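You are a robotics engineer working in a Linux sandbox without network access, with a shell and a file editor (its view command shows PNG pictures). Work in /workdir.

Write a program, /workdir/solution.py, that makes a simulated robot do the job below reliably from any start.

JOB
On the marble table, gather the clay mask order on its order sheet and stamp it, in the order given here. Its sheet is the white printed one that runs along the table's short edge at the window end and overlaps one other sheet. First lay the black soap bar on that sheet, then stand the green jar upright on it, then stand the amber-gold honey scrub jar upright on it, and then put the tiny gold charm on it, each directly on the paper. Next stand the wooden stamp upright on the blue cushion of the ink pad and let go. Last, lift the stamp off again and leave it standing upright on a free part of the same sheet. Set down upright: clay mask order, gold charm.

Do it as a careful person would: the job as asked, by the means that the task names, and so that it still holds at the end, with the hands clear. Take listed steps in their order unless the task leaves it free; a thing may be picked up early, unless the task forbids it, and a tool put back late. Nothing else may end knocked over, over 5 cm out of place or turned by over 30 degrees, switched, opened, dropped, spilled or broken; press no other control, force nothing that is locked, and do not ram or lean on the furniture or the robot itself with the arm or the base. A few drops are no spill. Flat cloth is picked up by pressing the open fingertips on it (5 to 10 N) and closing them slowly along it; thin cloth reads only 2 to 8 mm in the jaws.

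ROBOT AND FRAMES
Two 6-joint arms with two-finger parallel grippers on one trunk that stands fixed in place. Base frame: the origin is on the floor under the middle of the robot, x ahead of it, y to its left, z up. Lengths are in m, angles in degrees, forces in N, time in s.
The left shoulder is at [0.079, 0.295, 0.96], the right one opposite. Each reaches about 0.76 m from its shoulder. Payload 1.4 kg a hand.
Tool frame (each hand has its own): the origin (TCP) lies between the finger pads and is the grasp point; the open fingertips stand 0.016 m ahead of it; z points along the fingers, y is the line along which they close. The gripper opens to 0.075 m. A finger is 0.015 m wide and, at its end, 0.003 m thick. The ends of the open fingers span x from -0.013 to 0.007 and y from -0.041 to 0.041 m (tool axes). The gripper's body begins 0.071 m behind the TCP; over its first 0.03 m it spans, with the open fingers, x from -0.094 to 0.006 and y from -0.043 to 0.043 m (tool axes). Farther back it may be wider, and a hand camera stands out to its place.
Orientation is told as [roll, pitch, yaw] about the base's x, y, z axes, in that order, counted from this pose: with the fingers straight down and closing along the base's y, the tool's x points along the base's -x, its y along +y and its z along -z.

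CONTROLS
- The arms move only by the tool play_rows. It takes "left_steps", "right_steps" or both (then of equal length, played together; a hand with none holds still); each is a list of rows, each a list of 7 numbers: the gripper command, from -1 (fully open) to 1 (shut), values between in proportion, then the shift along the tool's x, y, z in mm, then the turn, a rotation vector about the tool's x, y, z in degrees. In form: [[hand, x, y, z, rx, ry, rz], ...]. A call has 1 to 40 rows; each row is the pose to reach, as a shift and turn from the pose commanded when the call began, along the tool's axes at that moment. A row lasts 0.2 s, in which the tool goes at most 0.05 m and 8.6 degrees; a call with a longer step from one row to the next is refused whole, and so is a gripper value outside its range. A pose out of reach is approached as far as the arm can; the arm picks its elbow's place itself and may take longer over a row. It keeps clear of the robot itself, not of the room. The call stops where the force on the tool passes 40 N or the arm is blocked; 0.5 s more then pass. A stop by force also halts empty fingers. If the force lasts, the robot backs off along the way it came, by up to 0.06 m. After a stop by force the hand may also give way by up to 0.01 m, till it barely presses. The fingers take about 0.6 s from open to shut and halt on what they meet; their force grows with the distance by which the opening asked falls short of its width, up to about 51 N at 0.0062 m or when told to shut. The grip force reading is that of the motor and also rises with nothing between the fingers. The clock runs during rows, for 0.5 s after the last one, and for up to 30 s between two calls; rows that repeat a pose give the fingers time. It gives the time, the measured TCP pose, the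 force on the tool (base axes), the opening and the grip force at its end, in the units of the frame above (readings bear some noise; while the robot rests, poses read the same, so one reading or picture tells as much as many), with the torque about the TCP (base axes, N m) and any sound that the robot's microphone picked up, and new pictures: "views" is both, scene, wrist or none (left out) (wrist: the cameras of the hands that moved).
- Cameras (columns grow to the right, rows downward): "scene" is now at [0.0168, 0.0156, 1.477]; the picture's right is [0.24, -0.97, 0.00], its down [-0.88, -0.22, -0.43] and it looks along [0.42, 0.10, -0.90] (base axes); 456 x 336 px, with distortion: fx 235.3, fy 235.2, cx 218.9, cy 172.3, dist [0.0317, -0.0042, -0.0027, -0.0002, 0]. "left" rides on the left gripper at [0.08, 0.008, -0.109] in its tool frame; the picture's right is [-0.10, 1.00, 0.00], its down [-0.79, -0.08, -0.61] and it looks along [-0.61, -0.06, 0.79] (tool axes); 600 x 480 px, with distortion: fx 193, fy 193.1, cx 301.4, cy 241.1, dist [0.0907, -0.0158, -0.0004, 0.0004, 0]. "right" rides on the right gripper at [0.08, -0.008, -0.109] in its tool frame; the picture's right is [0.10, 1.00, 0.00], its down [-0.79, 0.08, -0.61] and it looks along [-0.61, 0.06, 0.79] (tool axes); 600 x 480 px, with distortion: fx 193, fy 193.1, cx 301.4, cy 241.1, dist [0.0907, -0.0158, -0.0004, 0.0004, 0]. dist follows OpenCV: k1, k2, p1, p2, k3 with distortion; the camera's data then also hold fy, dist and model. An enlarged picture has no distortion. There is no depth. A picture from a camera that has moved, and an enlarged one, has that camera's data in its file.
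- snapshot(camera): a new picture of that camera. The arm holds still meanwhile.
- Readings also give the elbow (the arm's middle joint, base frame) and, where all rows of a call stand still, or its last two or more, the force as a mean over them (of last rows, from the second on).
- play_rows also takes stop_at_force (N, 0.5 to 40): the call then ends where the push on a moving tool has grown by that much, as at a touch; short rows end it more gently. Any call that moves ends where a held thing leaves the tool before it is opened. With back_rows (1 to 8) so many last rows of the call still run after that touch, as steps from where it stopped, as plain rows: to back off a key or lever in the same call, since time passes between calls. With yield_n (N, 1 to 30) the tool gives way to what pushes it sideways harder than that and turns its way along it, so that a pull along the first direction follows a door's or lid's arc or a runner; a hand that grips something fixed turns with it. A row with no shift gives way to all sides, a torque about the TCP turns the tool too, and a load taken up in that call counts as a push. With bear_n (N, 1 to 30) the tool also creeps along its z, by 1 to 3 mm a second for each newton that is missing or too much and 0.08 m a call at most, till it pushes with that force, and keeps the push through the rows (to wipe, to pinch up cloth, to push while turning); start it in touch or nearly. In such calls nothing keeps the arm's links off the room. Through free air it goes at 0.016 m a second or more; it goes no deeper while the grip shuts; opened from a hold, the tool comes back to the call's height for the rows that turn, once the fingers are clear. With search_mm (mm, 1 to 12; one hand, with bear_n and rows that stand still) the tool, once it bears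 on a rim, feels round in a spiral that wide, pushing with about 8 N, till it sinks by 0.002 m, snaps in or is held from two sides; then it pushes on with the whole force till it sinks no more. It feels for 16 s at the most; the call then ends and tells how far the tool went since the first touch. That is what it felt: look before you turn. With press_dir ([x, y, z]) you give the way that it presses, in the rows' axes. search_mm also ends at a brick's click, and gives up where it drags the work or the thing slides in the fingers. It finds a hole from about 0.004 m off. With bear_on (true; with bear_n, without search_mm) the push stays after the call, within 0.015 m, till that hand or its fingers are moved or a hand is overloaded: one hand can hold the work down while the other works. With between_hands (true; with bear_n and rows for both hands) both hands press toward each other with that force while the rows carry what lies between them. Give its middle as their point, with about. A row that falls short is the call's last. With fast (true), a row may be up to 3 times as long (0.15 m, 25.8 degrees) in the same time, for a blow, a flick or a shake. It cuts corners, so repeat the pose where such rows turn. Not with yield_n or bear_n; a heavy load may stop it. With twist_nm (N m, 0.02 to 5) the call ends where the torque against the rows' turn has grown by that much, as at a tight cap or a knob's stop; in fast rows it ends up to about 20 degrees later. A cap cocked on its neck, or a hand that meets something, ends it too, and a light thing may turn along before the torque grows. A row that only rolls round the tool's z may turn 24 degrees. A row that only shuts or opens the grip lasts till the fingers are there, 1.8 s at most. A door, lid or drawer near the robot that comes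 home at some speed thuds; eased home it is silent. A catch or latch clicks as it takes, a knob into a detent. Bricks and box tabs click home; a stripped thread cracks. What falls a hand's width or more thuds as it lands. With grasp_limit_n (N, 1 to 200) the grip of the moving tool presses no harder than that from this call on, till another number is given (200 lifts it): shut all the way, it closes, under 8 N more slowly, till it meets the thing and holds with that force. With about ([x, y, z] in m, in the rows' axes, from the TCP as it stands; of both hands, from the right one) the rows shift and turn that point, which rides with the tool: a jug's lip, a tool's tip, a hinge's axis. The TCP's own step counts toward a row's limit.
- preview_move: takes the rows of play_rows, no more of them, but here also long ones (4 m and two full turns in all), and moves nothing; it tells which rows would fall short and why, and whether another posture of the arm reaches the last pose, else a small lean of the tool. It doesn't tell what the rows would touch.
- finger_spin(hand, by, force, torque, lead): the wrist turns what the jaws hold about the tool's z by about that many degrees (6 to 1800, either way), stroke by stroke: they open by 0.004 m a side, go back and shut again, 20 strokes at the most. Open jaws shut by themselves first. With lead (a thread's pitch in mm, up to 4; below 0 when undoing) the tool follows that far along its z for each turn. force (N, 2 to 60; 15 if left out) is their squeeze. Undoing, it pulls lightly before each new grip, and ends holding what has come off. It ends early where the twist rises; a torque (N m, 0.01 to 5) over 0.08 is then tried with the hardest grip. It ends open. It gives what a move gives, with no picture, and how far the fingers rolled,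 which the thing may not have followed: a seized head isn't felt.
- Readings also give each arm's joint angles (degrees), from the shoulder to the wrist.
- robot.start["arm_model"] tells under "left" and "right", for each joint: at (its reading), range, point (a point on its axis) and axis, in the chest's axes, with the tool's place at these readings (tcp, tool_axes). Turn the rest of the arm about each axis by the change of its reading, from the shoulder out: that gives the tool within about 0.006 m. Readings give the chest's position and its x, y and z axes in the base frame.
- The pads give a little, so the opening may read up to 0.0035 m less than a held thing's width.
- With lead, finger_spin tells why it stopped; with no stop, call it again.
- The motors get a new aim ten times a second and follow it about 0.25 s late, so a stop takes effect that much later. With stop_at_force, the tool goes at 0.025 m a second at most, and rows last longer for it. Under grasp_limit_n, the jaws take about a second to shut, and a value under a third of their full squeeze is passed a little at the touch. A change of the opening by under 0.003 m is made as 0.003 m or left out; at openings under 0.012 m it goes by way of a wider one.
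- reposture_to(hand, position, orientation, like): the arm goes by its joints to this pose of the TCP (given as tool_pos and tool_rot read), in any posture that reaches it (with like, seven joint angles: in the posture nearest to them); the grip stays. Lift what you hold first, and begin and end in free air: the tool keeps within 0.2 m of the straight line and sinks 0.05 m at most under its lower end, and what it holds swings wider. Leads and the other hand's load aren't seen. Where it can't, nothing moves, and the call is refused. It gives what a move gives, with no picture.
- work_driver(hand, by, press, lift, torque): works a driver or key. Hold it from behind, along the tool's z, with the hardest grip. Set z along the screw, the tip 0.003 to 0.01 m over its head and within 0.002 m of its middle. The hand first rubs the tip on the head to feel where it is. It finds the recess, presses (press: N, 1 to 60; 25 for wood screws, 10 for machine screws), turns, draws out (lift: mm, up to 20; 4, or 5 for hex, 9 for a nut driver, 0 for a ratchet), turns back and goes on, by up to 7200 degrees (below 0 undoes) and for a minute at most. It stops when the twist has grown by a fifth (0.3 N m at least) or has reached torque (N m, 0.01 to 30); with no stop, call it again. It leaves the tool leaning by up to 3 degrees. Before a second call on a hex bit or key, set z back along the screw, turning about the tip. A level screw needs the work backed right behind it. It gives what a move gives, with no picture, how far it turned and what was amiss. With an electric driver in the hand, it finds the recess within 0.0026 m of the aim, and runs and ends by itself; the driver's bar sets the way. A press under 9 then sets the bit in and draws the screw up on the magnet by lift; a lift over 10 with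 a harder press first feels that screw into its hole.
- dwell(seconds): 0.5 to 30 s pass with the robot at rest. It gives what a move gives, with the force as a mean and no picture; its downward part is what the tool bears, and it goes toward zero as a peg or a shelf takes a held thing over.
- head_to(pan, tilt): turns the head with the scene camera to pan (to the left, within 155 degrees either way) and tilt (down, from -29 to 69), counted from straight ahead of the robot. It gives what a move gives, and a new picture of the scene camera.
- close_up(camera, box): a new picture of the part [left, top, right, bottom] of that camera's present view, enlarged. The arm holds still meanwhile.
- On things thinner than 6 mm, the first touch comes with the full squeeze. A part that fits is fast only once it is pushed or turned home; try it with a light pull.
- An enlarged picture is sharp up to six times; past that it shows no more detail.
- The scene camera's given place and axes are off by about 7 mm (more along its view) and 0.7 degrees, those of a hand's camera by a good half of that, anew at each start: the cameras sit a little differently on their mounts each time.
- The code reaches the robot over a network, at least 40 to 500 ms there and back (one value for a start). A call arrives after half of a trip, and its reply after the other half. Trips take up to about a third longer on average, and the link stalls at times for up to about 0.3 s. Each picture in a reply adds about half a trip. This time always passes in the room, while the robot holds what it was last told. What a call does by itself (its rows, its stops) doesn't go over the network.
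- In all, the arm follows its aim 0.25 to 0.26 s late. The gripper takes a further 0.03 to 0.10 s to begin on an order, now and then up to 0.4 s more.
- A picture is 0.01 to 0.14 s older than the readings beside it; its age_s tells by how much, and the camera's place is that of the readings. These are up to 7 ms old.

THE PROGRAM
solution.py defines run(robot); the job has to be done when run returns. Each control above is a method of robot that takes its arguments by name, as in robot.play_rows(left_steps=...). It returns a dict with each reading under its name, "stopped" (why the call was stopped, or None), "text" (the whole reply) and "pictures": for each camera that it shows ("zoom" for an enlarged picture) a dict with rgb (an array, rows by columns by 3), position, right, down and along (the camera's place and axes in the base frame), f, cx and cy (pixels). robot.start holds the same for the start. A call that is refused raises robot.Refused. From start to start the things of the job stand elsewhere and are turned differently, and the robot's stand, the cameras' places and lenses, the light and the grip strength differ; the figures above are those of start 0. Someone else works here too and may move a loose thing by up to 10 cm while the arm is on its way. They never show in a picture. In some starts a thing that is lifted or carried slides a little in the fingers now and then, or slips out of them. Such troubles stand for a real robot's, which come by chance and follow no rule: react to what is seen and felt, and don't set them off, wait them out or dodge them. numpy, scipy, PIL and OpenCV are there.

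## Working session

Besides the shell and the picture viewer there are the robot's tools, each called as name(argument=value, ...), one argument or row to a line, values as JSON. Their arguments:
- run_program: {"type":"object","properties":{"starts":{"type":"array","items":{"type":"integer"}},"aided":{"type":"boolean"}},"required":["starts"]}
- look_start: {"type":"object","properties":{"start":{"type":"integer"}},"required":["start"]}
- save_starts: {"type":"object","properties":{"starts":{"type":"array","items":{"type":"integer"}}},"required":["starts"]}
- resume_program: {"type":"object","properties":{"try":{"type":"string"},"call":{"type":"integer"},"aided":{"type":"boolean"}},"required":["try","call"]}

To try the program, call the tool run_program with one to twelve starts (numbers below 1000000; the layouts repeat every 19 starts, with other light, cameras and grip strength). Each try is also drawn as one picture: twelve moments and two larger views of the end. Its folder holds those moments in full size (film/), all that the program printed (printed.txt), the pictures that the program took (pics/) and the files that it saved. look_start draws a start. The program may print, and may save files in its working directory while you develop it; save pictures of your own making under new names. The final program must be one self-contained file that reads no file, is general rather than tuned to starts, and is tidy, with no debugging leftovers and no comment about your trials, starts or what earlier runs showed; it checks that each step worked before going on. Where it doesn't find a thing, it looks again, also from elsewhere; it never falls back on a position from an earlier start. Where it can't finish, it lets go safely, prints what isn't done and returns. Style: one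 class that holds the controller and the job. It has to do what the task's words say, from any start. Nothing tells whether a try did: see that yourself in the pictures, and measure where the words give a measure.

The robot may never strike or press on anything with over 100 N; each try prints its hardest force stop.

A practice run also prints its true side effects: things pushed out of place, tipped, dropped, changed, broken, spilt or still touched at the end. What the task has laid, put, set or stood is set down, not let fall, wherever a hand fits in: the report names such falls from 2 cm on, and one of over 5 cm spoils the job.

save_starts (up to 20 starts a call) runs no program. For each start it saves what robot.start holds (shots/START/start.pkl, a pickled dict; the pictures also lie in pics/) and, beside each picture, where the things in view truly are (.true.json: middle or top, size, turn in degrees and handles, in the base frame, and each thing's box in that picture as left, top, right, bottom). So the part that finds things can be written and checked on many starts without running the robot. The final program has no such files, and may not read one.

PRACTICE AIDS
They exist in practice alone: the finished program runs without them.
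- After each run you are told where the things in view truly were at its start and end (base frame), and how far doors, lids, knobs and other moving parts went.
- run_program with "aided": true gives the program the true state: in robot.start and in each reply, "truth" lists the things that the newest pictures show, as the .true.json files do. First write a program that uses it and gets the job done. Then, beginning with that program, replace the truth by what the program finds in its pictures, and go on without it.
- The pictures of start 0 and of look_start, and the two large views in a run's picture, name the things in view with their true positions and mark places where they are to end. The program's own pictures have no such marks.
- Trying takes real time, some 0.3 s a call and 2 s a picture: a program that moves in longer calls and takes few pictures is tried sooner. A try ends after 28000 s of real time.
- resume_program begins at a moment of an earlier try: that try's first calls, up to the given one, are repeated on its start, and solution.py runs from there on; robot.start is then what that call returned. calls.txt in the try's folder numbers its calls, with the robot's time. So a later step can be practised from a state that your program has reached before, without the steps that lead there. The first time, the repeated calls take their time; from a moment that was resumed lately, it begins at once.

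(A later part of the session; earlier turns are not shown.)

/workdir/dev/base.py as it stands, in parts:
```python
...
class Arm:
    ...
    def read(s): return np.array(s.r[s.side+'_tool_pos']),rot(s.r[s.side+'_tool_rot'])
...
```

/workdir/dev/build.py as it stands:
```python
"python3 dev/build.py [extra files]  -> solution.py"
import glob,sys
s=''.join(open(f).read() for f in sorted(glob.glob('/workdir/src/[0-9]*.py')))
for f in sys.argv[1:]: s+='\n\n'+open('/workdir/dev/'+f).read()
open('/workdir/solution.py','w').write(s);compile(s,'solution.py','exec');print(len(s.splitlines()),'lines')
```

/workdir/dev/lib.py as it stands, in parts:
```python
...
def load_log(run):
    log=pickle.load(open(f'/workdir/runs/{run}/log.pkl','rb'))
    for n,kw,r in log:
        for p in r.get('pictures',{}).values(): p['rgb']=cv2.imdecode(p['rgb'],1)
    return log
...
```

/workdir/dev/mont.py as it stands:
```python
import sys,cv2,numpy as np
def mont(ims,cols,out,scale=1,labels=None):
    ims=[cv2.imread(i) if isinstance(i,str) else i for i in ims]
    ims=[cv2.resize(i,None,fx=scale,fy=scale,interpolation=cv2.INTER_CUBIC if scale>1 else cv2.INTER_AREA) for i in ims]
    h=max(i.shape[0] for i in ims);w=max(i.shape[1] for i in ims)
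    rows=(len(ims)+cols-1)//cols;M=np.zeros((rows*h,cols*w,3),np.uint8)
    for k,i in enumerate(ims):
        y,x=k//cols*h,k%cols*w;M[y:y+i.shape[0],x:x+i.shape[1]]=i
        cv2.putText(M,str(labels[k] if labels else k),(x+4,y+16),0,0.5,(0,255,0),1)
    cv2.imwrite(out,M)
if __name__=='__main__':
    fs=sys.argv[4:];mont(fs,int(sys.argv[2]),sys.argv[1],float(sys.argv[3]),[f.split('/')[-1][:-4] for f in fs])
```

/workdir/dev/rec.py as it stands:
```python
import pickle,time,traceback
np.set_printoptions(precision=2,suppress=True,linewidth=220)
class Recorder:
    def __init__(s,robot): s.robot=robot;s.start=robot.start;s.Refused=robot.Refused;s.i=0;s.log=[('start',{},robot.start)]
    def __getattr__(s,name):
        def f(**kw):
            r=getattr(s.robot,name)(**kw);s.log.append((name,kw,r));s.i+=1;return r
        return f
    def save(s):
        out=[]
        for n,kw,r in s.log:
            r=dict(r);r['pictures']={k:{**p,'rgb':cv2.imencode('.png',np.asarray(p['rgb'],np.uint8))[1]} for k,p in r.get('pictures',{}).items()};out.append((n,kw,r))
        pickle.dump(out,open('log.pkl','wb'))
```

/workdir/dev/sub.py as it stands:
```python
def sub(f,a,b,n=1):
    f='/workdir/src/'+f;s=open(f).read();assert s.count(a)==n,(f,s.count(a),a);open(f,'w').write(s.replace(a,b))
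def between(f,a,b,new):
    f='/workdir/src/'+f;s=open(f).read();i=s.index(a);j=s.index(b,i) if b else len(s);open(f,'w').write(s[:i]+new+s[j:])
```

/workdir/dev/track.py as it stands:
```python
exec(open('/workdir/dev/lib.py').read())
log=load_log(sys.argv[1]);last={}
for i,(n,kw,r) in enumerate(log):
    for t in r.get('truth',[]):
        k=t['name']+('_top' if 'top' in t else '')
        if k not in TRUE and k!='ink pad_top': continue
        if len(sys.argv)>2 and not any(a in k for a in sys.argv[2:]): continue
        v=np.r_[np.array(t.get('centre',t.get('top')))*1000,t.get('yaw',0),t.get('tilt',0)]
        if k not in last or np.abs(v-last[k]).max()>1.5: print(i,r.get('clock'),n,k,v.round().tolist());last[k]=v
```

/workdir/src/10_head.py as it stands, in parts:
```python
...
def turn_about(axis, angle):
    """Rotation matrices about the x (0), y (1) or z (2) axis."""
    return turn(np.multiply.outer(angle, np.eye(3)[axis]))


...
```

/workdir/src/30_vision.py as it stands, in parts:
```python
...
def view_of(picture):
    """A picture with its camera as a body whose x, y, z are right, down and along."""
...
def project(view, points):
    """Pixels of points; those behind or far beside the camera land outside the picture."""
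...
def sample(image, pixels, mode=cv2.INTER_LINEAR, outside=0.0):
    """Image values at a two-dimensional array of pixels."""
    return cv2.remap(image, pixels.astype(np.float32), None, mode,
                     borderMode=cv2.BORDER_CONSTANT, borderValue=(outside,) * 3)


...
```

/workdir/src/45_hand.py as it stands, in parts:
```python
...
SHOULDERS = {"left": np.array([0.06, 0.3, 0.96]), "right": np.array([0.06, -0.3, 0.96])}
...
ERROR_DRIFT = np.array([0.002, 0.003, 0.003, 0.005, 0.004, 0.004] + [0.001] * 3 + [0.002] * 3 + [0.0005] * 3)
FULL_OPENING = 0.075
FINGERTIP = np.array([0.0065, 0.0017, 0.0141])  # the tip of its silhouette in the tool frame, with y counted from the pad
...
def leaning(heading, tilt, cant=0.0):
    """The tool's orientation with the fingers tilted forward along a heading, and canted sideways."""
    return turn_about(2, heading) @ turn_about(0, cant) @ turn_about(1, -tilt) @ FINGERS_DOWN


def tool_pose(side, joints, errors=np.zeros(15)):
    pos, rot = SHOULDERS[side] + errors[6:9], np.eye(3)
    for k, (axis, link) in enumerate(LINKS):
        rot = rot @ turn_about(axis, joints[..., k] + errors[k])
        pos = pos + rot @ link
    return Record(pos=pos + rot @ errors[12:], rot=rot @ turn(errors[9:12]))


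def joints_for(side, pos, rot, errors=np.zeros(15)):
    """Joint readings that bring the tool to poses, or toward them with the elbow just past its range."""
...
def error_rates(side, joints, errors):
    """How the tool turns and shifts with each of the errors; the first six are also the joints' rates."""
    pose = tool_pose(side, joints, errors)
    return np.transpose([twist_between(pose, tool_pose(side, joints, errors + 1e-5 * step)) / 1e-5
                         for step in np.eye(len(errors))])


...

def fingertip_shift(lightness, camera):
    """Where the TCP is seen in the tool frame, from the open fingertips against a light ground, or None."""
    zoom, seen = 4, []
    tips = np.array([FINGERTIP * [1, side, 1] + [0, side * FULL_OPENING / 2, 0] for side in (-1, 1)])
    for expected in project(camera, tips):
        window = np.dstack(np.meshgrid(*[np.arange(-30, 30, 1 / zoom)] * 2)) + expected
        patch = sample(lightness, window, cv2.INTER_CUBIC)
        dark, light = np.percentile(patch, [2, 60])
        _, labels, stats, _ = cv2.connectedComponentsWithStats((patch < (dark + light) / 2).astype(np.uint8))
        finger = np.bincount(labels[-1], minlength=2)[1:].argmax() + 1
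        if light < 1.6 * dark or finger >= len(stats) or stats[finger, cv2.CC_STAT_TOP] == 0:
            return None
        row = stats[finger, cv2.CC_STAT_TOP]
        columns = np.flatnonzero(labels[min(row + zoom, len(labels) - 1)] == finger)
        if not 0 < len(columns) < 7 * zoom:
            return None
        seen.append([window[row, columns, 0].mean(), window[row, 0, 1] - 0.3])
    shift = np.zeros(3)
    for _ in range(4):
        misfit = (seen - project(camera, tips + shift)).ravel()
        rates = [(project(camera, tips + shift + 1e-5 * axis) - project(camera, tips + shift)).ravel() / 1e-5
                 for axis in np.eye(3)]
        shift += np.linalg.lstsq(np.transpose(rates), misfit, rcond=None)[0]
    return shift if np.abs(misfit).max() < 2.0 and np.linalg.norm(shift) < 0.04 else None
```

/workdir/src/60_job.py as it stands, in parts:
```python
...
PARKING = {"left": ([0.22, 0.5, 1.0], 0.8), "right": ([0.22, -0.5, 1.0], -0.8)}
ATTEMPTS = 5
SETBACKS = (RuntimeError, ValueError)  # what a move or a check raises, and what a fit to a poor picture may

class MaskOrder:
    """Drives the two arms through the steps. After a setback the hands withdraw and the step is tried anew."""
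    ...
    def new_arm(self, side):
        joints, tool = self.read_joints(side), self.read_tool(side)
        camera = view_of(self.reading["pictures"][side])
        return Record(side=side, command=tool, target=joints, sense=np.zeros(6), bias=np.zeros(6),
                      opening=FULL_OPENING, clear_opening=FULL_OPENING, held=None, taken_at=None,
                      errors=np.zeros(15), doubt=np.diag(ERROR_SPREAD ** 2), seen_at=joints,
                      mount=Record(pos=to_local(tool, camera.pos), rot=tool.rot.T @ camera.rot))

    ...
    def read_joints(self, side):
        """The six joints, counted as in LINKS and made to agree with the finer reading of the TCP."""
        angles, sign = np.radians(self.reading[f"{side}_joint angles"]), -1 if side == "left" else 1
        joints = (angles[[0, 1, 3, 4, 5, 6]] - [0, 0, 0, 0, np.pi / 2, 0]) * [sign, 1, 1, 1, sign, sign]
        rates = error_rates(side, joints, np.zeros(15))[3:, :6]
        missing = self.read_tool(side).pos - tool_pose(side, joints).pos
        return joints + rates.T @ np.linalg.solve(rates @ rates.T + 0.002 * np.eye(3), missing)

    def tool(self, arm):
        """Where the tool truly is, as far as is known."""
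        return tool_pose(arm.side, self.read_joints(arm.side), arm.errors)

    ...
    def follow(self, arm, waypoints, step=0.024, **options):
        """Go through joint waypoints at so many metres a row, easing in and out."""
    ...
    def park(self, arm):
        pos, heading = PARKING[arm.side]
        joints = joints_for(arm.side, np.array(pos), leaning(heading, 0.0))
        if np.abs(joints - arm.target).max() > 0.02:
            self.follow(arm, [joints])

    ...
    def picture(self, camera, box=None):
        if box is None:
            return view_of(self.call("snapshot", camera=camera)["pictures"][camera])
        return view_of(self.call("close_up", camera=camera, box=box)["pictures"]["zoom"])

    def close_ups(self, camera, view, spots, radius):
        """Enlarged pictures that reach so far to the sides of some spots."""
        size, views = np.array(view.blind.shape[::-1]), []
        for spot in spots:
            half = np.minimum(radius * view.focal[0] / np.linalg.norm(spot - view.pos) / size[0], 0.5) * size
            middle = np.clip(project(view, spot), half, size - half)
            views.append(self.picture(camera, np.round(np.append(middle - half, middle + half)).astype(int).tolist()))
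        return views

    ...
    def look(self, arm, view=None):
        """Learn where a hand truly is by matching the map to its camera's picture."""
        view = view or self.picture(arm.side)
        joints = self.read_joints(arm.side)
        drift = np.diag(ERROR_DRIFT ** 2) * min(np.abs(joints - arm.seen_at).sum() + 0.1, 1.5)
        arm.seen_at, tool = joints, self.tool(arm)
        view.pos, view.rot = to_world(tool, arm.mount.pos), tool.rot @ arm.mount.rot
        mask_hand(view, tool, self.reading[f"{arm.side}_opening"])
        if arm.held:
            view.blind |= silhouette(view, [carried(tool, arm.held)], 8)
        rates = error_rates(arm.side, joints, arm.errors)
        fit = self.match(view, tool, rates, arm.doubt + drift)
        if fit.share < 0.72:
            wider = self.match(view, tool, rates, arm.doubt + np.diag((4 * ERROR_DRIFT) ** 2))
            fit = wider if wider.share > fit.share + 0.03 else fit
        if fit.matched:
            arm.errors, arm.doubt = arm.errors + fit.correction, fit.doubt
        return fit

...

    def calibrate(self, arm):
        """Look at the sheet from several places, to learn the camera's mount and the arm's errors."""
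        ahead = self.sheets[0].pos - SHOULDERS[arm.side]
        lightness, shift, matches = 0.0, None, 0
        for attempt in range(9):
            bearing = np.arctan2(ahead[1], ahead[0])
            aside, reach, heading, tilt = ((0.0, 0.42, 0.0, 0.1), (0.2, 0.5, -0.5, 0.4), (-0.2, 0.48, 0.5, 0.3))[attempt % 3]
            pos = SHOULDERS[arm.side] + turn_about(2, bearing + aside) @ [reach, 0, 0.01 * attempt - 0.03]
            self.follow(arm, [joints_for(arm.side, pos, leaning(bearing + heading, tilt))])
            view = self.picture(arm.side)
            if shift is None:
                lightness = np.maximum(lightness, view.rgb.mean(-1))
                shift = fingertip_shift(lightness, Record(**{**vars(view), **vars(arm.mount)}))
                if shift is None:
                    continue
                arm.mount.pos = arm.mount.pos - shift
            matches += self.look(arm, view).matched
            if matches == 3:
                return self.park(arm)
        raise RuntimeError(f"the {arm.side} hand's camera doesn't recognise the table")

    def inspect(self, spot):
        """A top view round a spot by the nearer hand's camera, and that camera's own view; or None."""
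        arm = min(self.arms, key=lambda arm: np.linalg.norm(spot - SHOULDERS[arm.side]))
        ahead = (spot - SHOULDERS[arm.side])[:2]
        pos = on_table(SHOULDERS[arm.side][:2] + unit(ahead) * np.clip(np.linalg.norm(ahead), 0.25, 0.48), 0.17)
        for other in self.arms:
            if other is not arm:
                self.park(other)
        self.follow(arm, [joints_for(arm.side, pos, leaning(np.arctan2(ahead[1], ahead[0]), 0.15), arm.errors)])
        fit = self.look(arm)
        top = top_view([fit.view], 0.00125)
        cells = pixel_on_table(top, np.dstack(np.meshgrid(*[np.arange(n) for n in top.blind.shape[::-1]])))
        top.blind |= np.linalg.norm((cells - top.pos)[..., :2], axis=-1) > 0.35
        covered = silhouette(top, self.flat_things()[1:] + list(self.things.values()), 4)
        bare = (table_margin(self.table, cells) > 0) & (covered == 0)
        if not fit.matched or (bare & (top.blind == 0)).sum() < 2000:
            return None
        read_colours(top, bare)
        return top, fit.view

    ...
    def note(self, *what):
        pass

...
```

View /tmp/tips.png

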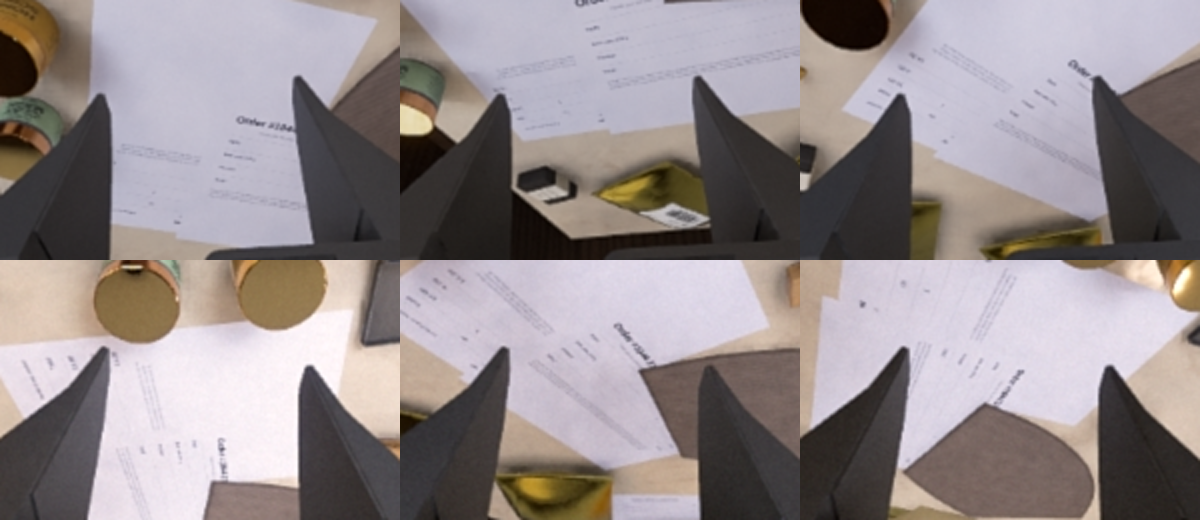

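```bash
cd /workdir; python3 dev/track.py 039_start38 sheet | head; cat > /tmp/w.py <<'EOF'
exec(open('/workdir/dev/lib.py').read())
import os
W=[]
for run in sorted(os.listdir('/workdir/runs')):
    if run[:3] not in('011','014','018','039') : continue
    try: log=load_log(run)
    except Exception: continue
    J=MaskOrder.__new__(MaskOrder);J.reading=log[0][2]
    for side in ('left','right'):
        arm=J.new_arm(side);V=[view_of(r['pictures'][side]) for n,kw,r in log[1:] if n=='snapshot' and kw['camera']==side][:3]
        L=np.max([v.rgb.mean(-1) for v in V],0);cam=Record(**{**vars(V[0]),**vars(arm.mount)});zoom=4
        tips = np.array([FINGERTIP * [1, s, 1] + [0, s * FULL_OPENING / 2, 0] for s in (-1, 1)])
        for e in project(cam,tips):
            window = np.dstack(np.meshgrid(*[np.arange(-30, 30, 1 / zoom)] * 2)) + e
            patch = sample(L, window, cv2.INTER_CUBIC);dark, light = np.percentile(patch, [2, 60])
            _, labels, stats, _ = cv2.connectedComponentsWithStats((patch < (dark + light) / 2).astype(np.uint8))
            f = np.bincount(labels[-1], minlength=2)[1:].argmax() + 1;row=stats[f,1]
            W.append([row/4,light/dark]+[(labels[min(row+zoom*k,239)]==f).sum()/4 for k in (1,4,8,12)])
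        s=fingertip_shift(L,cam)
        if s is None or np.linalg.norm(s)>0.008: print(run,side,s)
W=np.array(W);print(len(W));print(np.percentile(W,[0,2,10,50,90,98,100],axis=0).round(1))
EOF
python3 /tmp/w.py
```

```text
0 0.0 start clay mask order sheet [563.0, 92.0, 760.0, 0.0, 0.0]
40 93.4 play_rows clay mask order sheet [563.0, 90.0, 760.0, 0.0, 0.0]
184 380.1 play_rows clay mask order sheet [553.0, 85.0, 760.0, 0.0, 0.0]
185 381.5 play_rows clay mask order sheet [551.0, 84.0, 760.0, 0.0, 0.0]
011_start19 right [ 0.0019 -0.0061 -0.0064]
014_start20 left [ 0.0087 -0.0029 -0.0104]
014_start23 left [-0.006  -0.0032  0.005 ]
014_start25 left [-0.0034  0.0003  0.0106]
014_start27 left [-0.0026  0.0037  0.0067]
014_start27 right [ 0.0118 -0.0011 -0.0097]
014_start29 right [ 0.0055 -0.0016 -0.0074]
018_start31 left [ 0.0058 -0.0014 -0.0069]
039_start43 left [-0.0011 -0.0018  0.0126]
039_start44 left [ 0.0044 -0.0026 -0.0072]
112
[[21.8  2.8  3.8  6.5 10.  13.2]
 [23.3  3.   3.8  6.6 10.2 13.5]
 [26.5  3.2  4.   7.  10.5 14. ]
 [29.8  3.5  4.2  7.5 11.2 15.2]
 [33.2  3.9  4.8  8.  12.2 16.5]
 [35.3  4.4  5.   8.5 13.  17.2]
 [39.2  4.9  5.   8.8 13.2 17.8]]
```

```bash
cd /workdir; python3 dev/track.py 039_start38 | awk '$1>=176'; grep -A12 "^\[169\] PLAN" runs/039_start38/notes.txt | cut -c1-200; grep -n "" runs/039_start38/calls.txt | sed -n 178,190p | cut -c1-150
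```

```text
178 370.5 play_rows rubber stamp [346.0, 135.0, 835.0, -125.0, 1.0]
179 373.1 play_rows rubber stamp [451.0, 133.0, 837.0, -139.0, 1.0]
181 375.5 play_rows rubber stamp [452.0, 135.0, 815.0, -140.0, 1.0]
182 376.9 play_rows rubber stamp [452.0, 134.0, 809.0, -140.0, 1.0]
183 378.5 play_rows rubber stamp [452.0, 135.0, 801.0, -140.0, 1.0]
184 380.1 play_rows soap bar [598.0, -8.0, 772.0, -132.0, 0.0]
184 380.1 play_rows clay mask order sheet [553.0, 85.0, 760.0, 0.0, 0.0]
184 380.1 play_rows clay mask jar [538.0, 39.0, 785.0, -120.0, 0.0]
184 380.1 play_rows scrub jar [506.0, 182.0, 787.0, -116.0, 0.0]
184 380.1 play_rows small gold charm [462.0, 66.0, 770.0, -179.0, 3.0]
184 380.1 play_rows rubber stamp [453.0, 135.0, 799.0, -140.0, 1.0]
185 381.5 play_rows soap bar [599.0, -8.0, 772.0, -130.0, 0.0]
185 381.5 play_rows clay mask order sheet [551.0, 84.0, 760.0, 0.0, 0.0]
185 381.5 play_rows scrub jar [501.0, 179.0, 787.0, -114.0, 0.0]
185 381.5 play_rows small gold charm [460.0, 62.0, 770.0, -174.0, 3.0]
[169] PLAN stamp left cost 0.4 tilt 5 to [457.46 134.92]
[171]  look 0.85 [ 0.1  0.  -0. ] [-0.3 -0.4  0.7] table 0.8/86 order 0.8/60 other 0.0/10 place 0.9/92 ink p 1.0/282 green 0.7/49 amber 0.3/14 cream 0.7/42 soap 0.8/8 stamp 0.9/73 charm 1.0/6 [0.5 0.2
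[173]  look 0.87 [ 0. -0. -0.] [ 0.2 -0.2 -0.1] table 0.7/85 order 0.9/63 other 0.1/12 place 1.0/86 ink p 1.0/282 green 0.8/46 amber 0.5/20 cream 0.8/24 soap 0.7/9 stamp 0.8/72 charm 1.0/8 [ 0.1 -0. ]
[176]  look 0.85 [-0.  -0.1 -0.1] [-0.6 -0.7  0.3] table 0.7/76 order 0.8/47 other 0.6/5 place 0.9/84 ink p 0.9/296 green 0.8/12 stamp 0.8/92 charm 1.0/10 [ 0.2 -0.2]
[176]   at stamp [-1.6 -0.3  0.4] F [-0.7, -0.3, 1.0] w 0.0554 0.1
[177]   grip stamp [-1.  -0.3  0.1] F [-0.5, -0.5, 1.7] w 0.0273 23.4
[180]  look 0.85 [-0.3 -0.2  0.1] [-0.2 -0.8 -1.2] table 0.9/95 order 0.9/104 other 0.7/41 place 1.0/100 ink p 0.9/221 green 0.5/26 amber 0.8/128 soap 0.0/8 
[184]   touch 0.007 [ 0.8 -1.2 -1.6] F [-1.4, 0.9, 3.4] w 0.0273 23.3
[184]   down stamp [ 0.8 -1.2 -1.6] F [-1.4, 0.9, 3.4] w 0.0273 23.3
[188]   open  [0. 0. 0.] F [0.5, 0.5, -0.4] w 0.0554 0.0
[195] MAP ink p(353,137 1.16 0.8) green(542,38 1.08 0.8) amber(506,180 0.82 0.8) cream(461,407 1.14 0.9) soap(603,-7 1.06 1.0) stamp(459,135 1.11 0.8) charm(465,63 0.70 1.0) sheet 0.1
[197]  search ('amber jar', array([506.3 , 179.32, 760.  ]), 0.76)
[200]  search ('charm', array([466.19,  61.39, 760.  ]), 0.67)
178:178 370.5 s play_rows
179:179 373.1 s play_rows
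180:180 373.4 s snapshot
181:181 375.5 s play_rows
182:182 376.9 s play_rows
183:183 378.5 s play_rows
184:184 380.1 s play_rows
185:185 381.5 s play_rows
186:186 383.1 s play_rows
187:187 384.7 s play_rows
188:188 386.4 s play_rows
189:189 388.8 s play_rows
190:190 394.2 s play_rows
```

View /workdir/runs/039_start38/film.png

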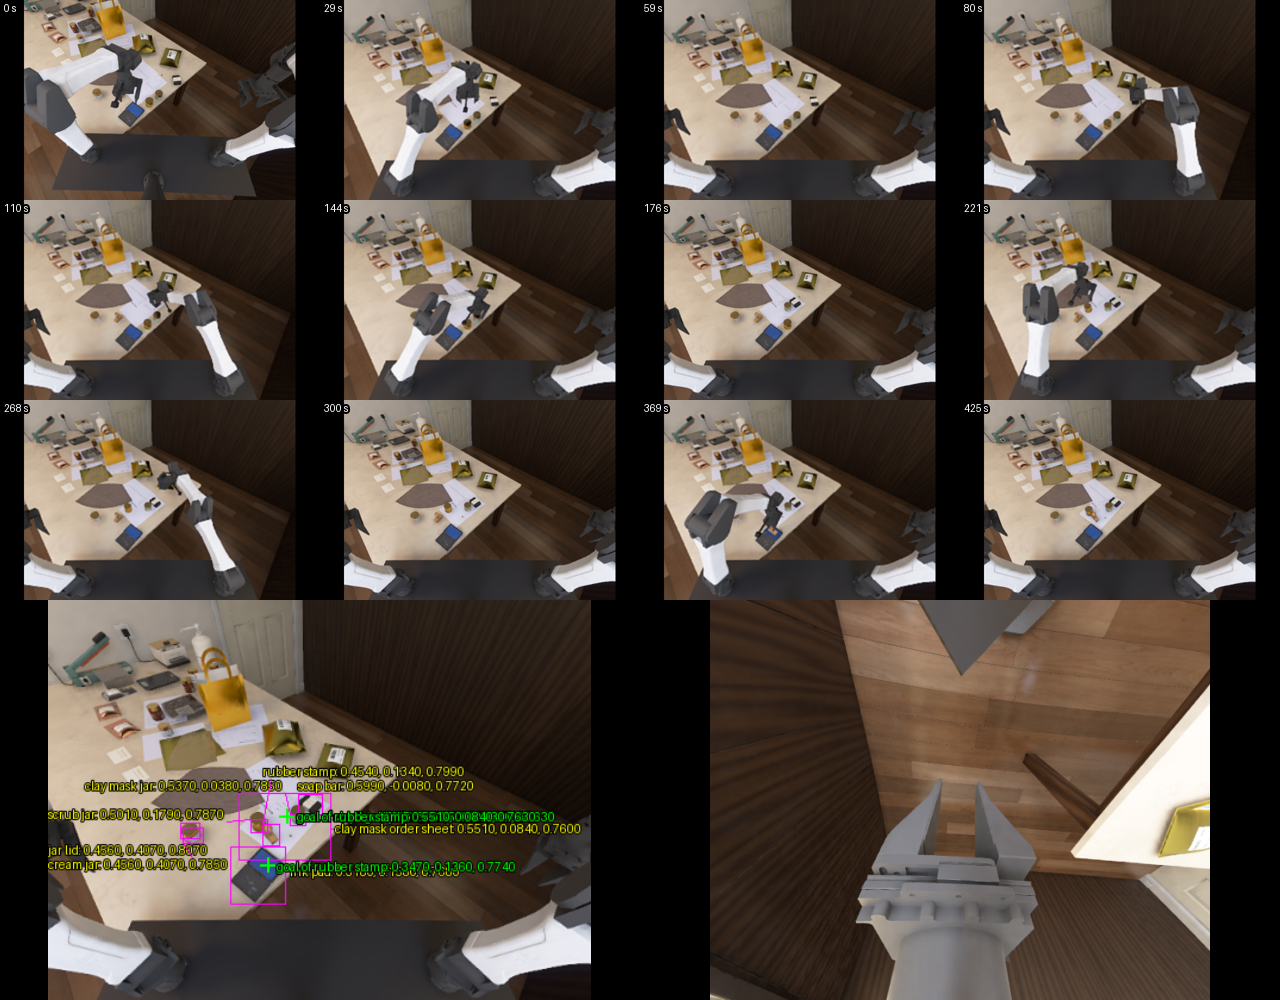

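```bash
cd /workdir; cat > /tmp/e3.py <<'EOF'
import sys; sys.path.insert(0,'/workdir/dev')
from sub import *
F='60_job.py'
between('45_hand.py','        row = stats[finger, cv2.CC_STAT_TOP]','    shift = np.zeros(3)','''        row, below = stats[finger, cv2.CC_STAT_TOP], np.array([1, 4, 8, 12])
        sections = labels[np.minimum(row + zoom * below, len(labels) - 1)] == finger
        if (np.abs(sections.sum(1) / zoom / (3.3 + below) - 1) > 0.3).any():  # not the taper of a finger
            return None
        seen.append([window[row, sections[0], 0].mean(), window[row, 0, 1] - 0.3])
''')
sub(F,'''    def close_ups(self''','''    def hand_picture(self, arm):
        view = self.picture(arm.side)
        view.joints = self.read_joints(arm.side)
        return view

    def close_ups(self''')
sub(F,'''        view = view or self.picture(arm.side)
        joints = self.read_joints(arm.side)
        drift = np.diag(ERROR_DRIFT ** 2) * min(np.abs(joints - arm.seen_at).sum() + 0.1, 1.5)
        arm.seen_at, tool = joints, self.tool(arm)
''','''        view = view or self.hand_picture(arm)
        drift = np.diag(ERROR_DRIFT ** 2) * min(np.abs(view.joints - arm.seen_at).sum() + 0.1, 1.5)
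        arm.seen_at, tool = view.joints, tool_pose(arm.side, view.joints, arm.errors)
''')
sub(F,'rates = error_rates(arm.side, joints, arm.errors)','rates = error_rates(arm.side, view.joints, arm.errors)')
between(F,'    def calibrate(self','    def inspect','''    def calibrate(self, arm):
        """Look at the sheet from several places, to learn the camera's mount and the arm's errors."""
        ahead = self.sheets[0].pos - SHOULDERS[arm.side]
        bearing, views, shift, matches = np.arctan2(ahead[1], ahead[0]), [], None, 0
        for attempt in range(9):
            aside, reach, heading, tilt = CALIBRATION_POSES[attempt % len(CALIBRATION_POSES)]
            pos = SHOULDERS[arm.side] + turn_about(2, bearing + aside) @ [reach, 0, 0.01 * attempt - 0.03]
            self.follow(arm, [joints_for(arm.side, pos, leaning(bearing + heading, tilt))])
            views.append(self.hand_picture(arm))
            if shift is None and len(views) >= 3:
                shift = fingertip_shift(views, arm.mount)
                if shift is not None:
                    arm.mount.pos = arm.mount.pos - shift
            while views and shift is not None:
                matches += self.look(arm, views.pop(0)).matched
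            if matches >= 3:
                self.note("text", None, f"mount {shift * 1000} after {attempt + 1}", None)
                return self.park(arm)
        raise RuntimeError(f"the {arm.side} hand's camera doesn't recognise the table")

''')
sub(F,'''ATTEMPTS = 5
''','''# Turn aside from the sheet, reach, and the hand's own turn and tilt.
CALIBRATION_POSES = ((0.0, 0.42, 0.0, 0.1), (0.2, 0.5, -0.5, 0.4), (-0.2, 0.48, 0.5, 0.3), (0.0, 0.5, 0.0, 0.2))
ATTEMPTS = 5
''')
sub('45_hand.py','''def fingertip_shift(lightness, camera):
    """Where the TCP is seen in the tool frame, from the open fingertips against a light ground, or None."""
    zoom, seen = 4, []
''','''def fingertip_shift(views, mount):
    """Where the TCP is seen in the tool frame, or None: the open fingers are what stays dark in all views."""
    lightness = np.max([view.rgb.mean(-1) for view in views], axis=0)
    camera, zoom, seen = Record(**{**vars(views[0]), **vars(mount)}), 4, []
''')
EOF
python3 /tmp/e3.py && python3 dev/build.py rec.py dbg.py && cat > /tmp/w.py <<'EOF'
exec(open('/workdir/dev/lib.py').read())
import os
bad=0;n=0;single=0
for run in sorted(os.listdir('/workdir/runs')):
    if run[:3] not in('011','014','018','039') : continue
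    try: log=load_log(run)
    except Exception: continue
    J=MaskOrder.__new__(MaskOrder);J.reading=log[0][2]
    for side in ('left','right'):
        arm=J.new_arm(side);V=[view_of(r['pictures'][side]) for n_,kw,r in log[1:] if n_=='snapshot' and kw['camera']==side]
        s=fingertip_shift(V[:3],arm.mount);n+=1
        if s is None: print(run,side,None);continue
        for v in V[:3]:
            s1=fingertip_shift([v],arm.mount)
            if s1 is not None:
                single+=1
                if np.linalg.norm(s1-s)>0.0015: print(run,side,s,s1)
print(n,single)
EOF
python3 /tmp/w.py
```

```text
1452 lines
56 71
```

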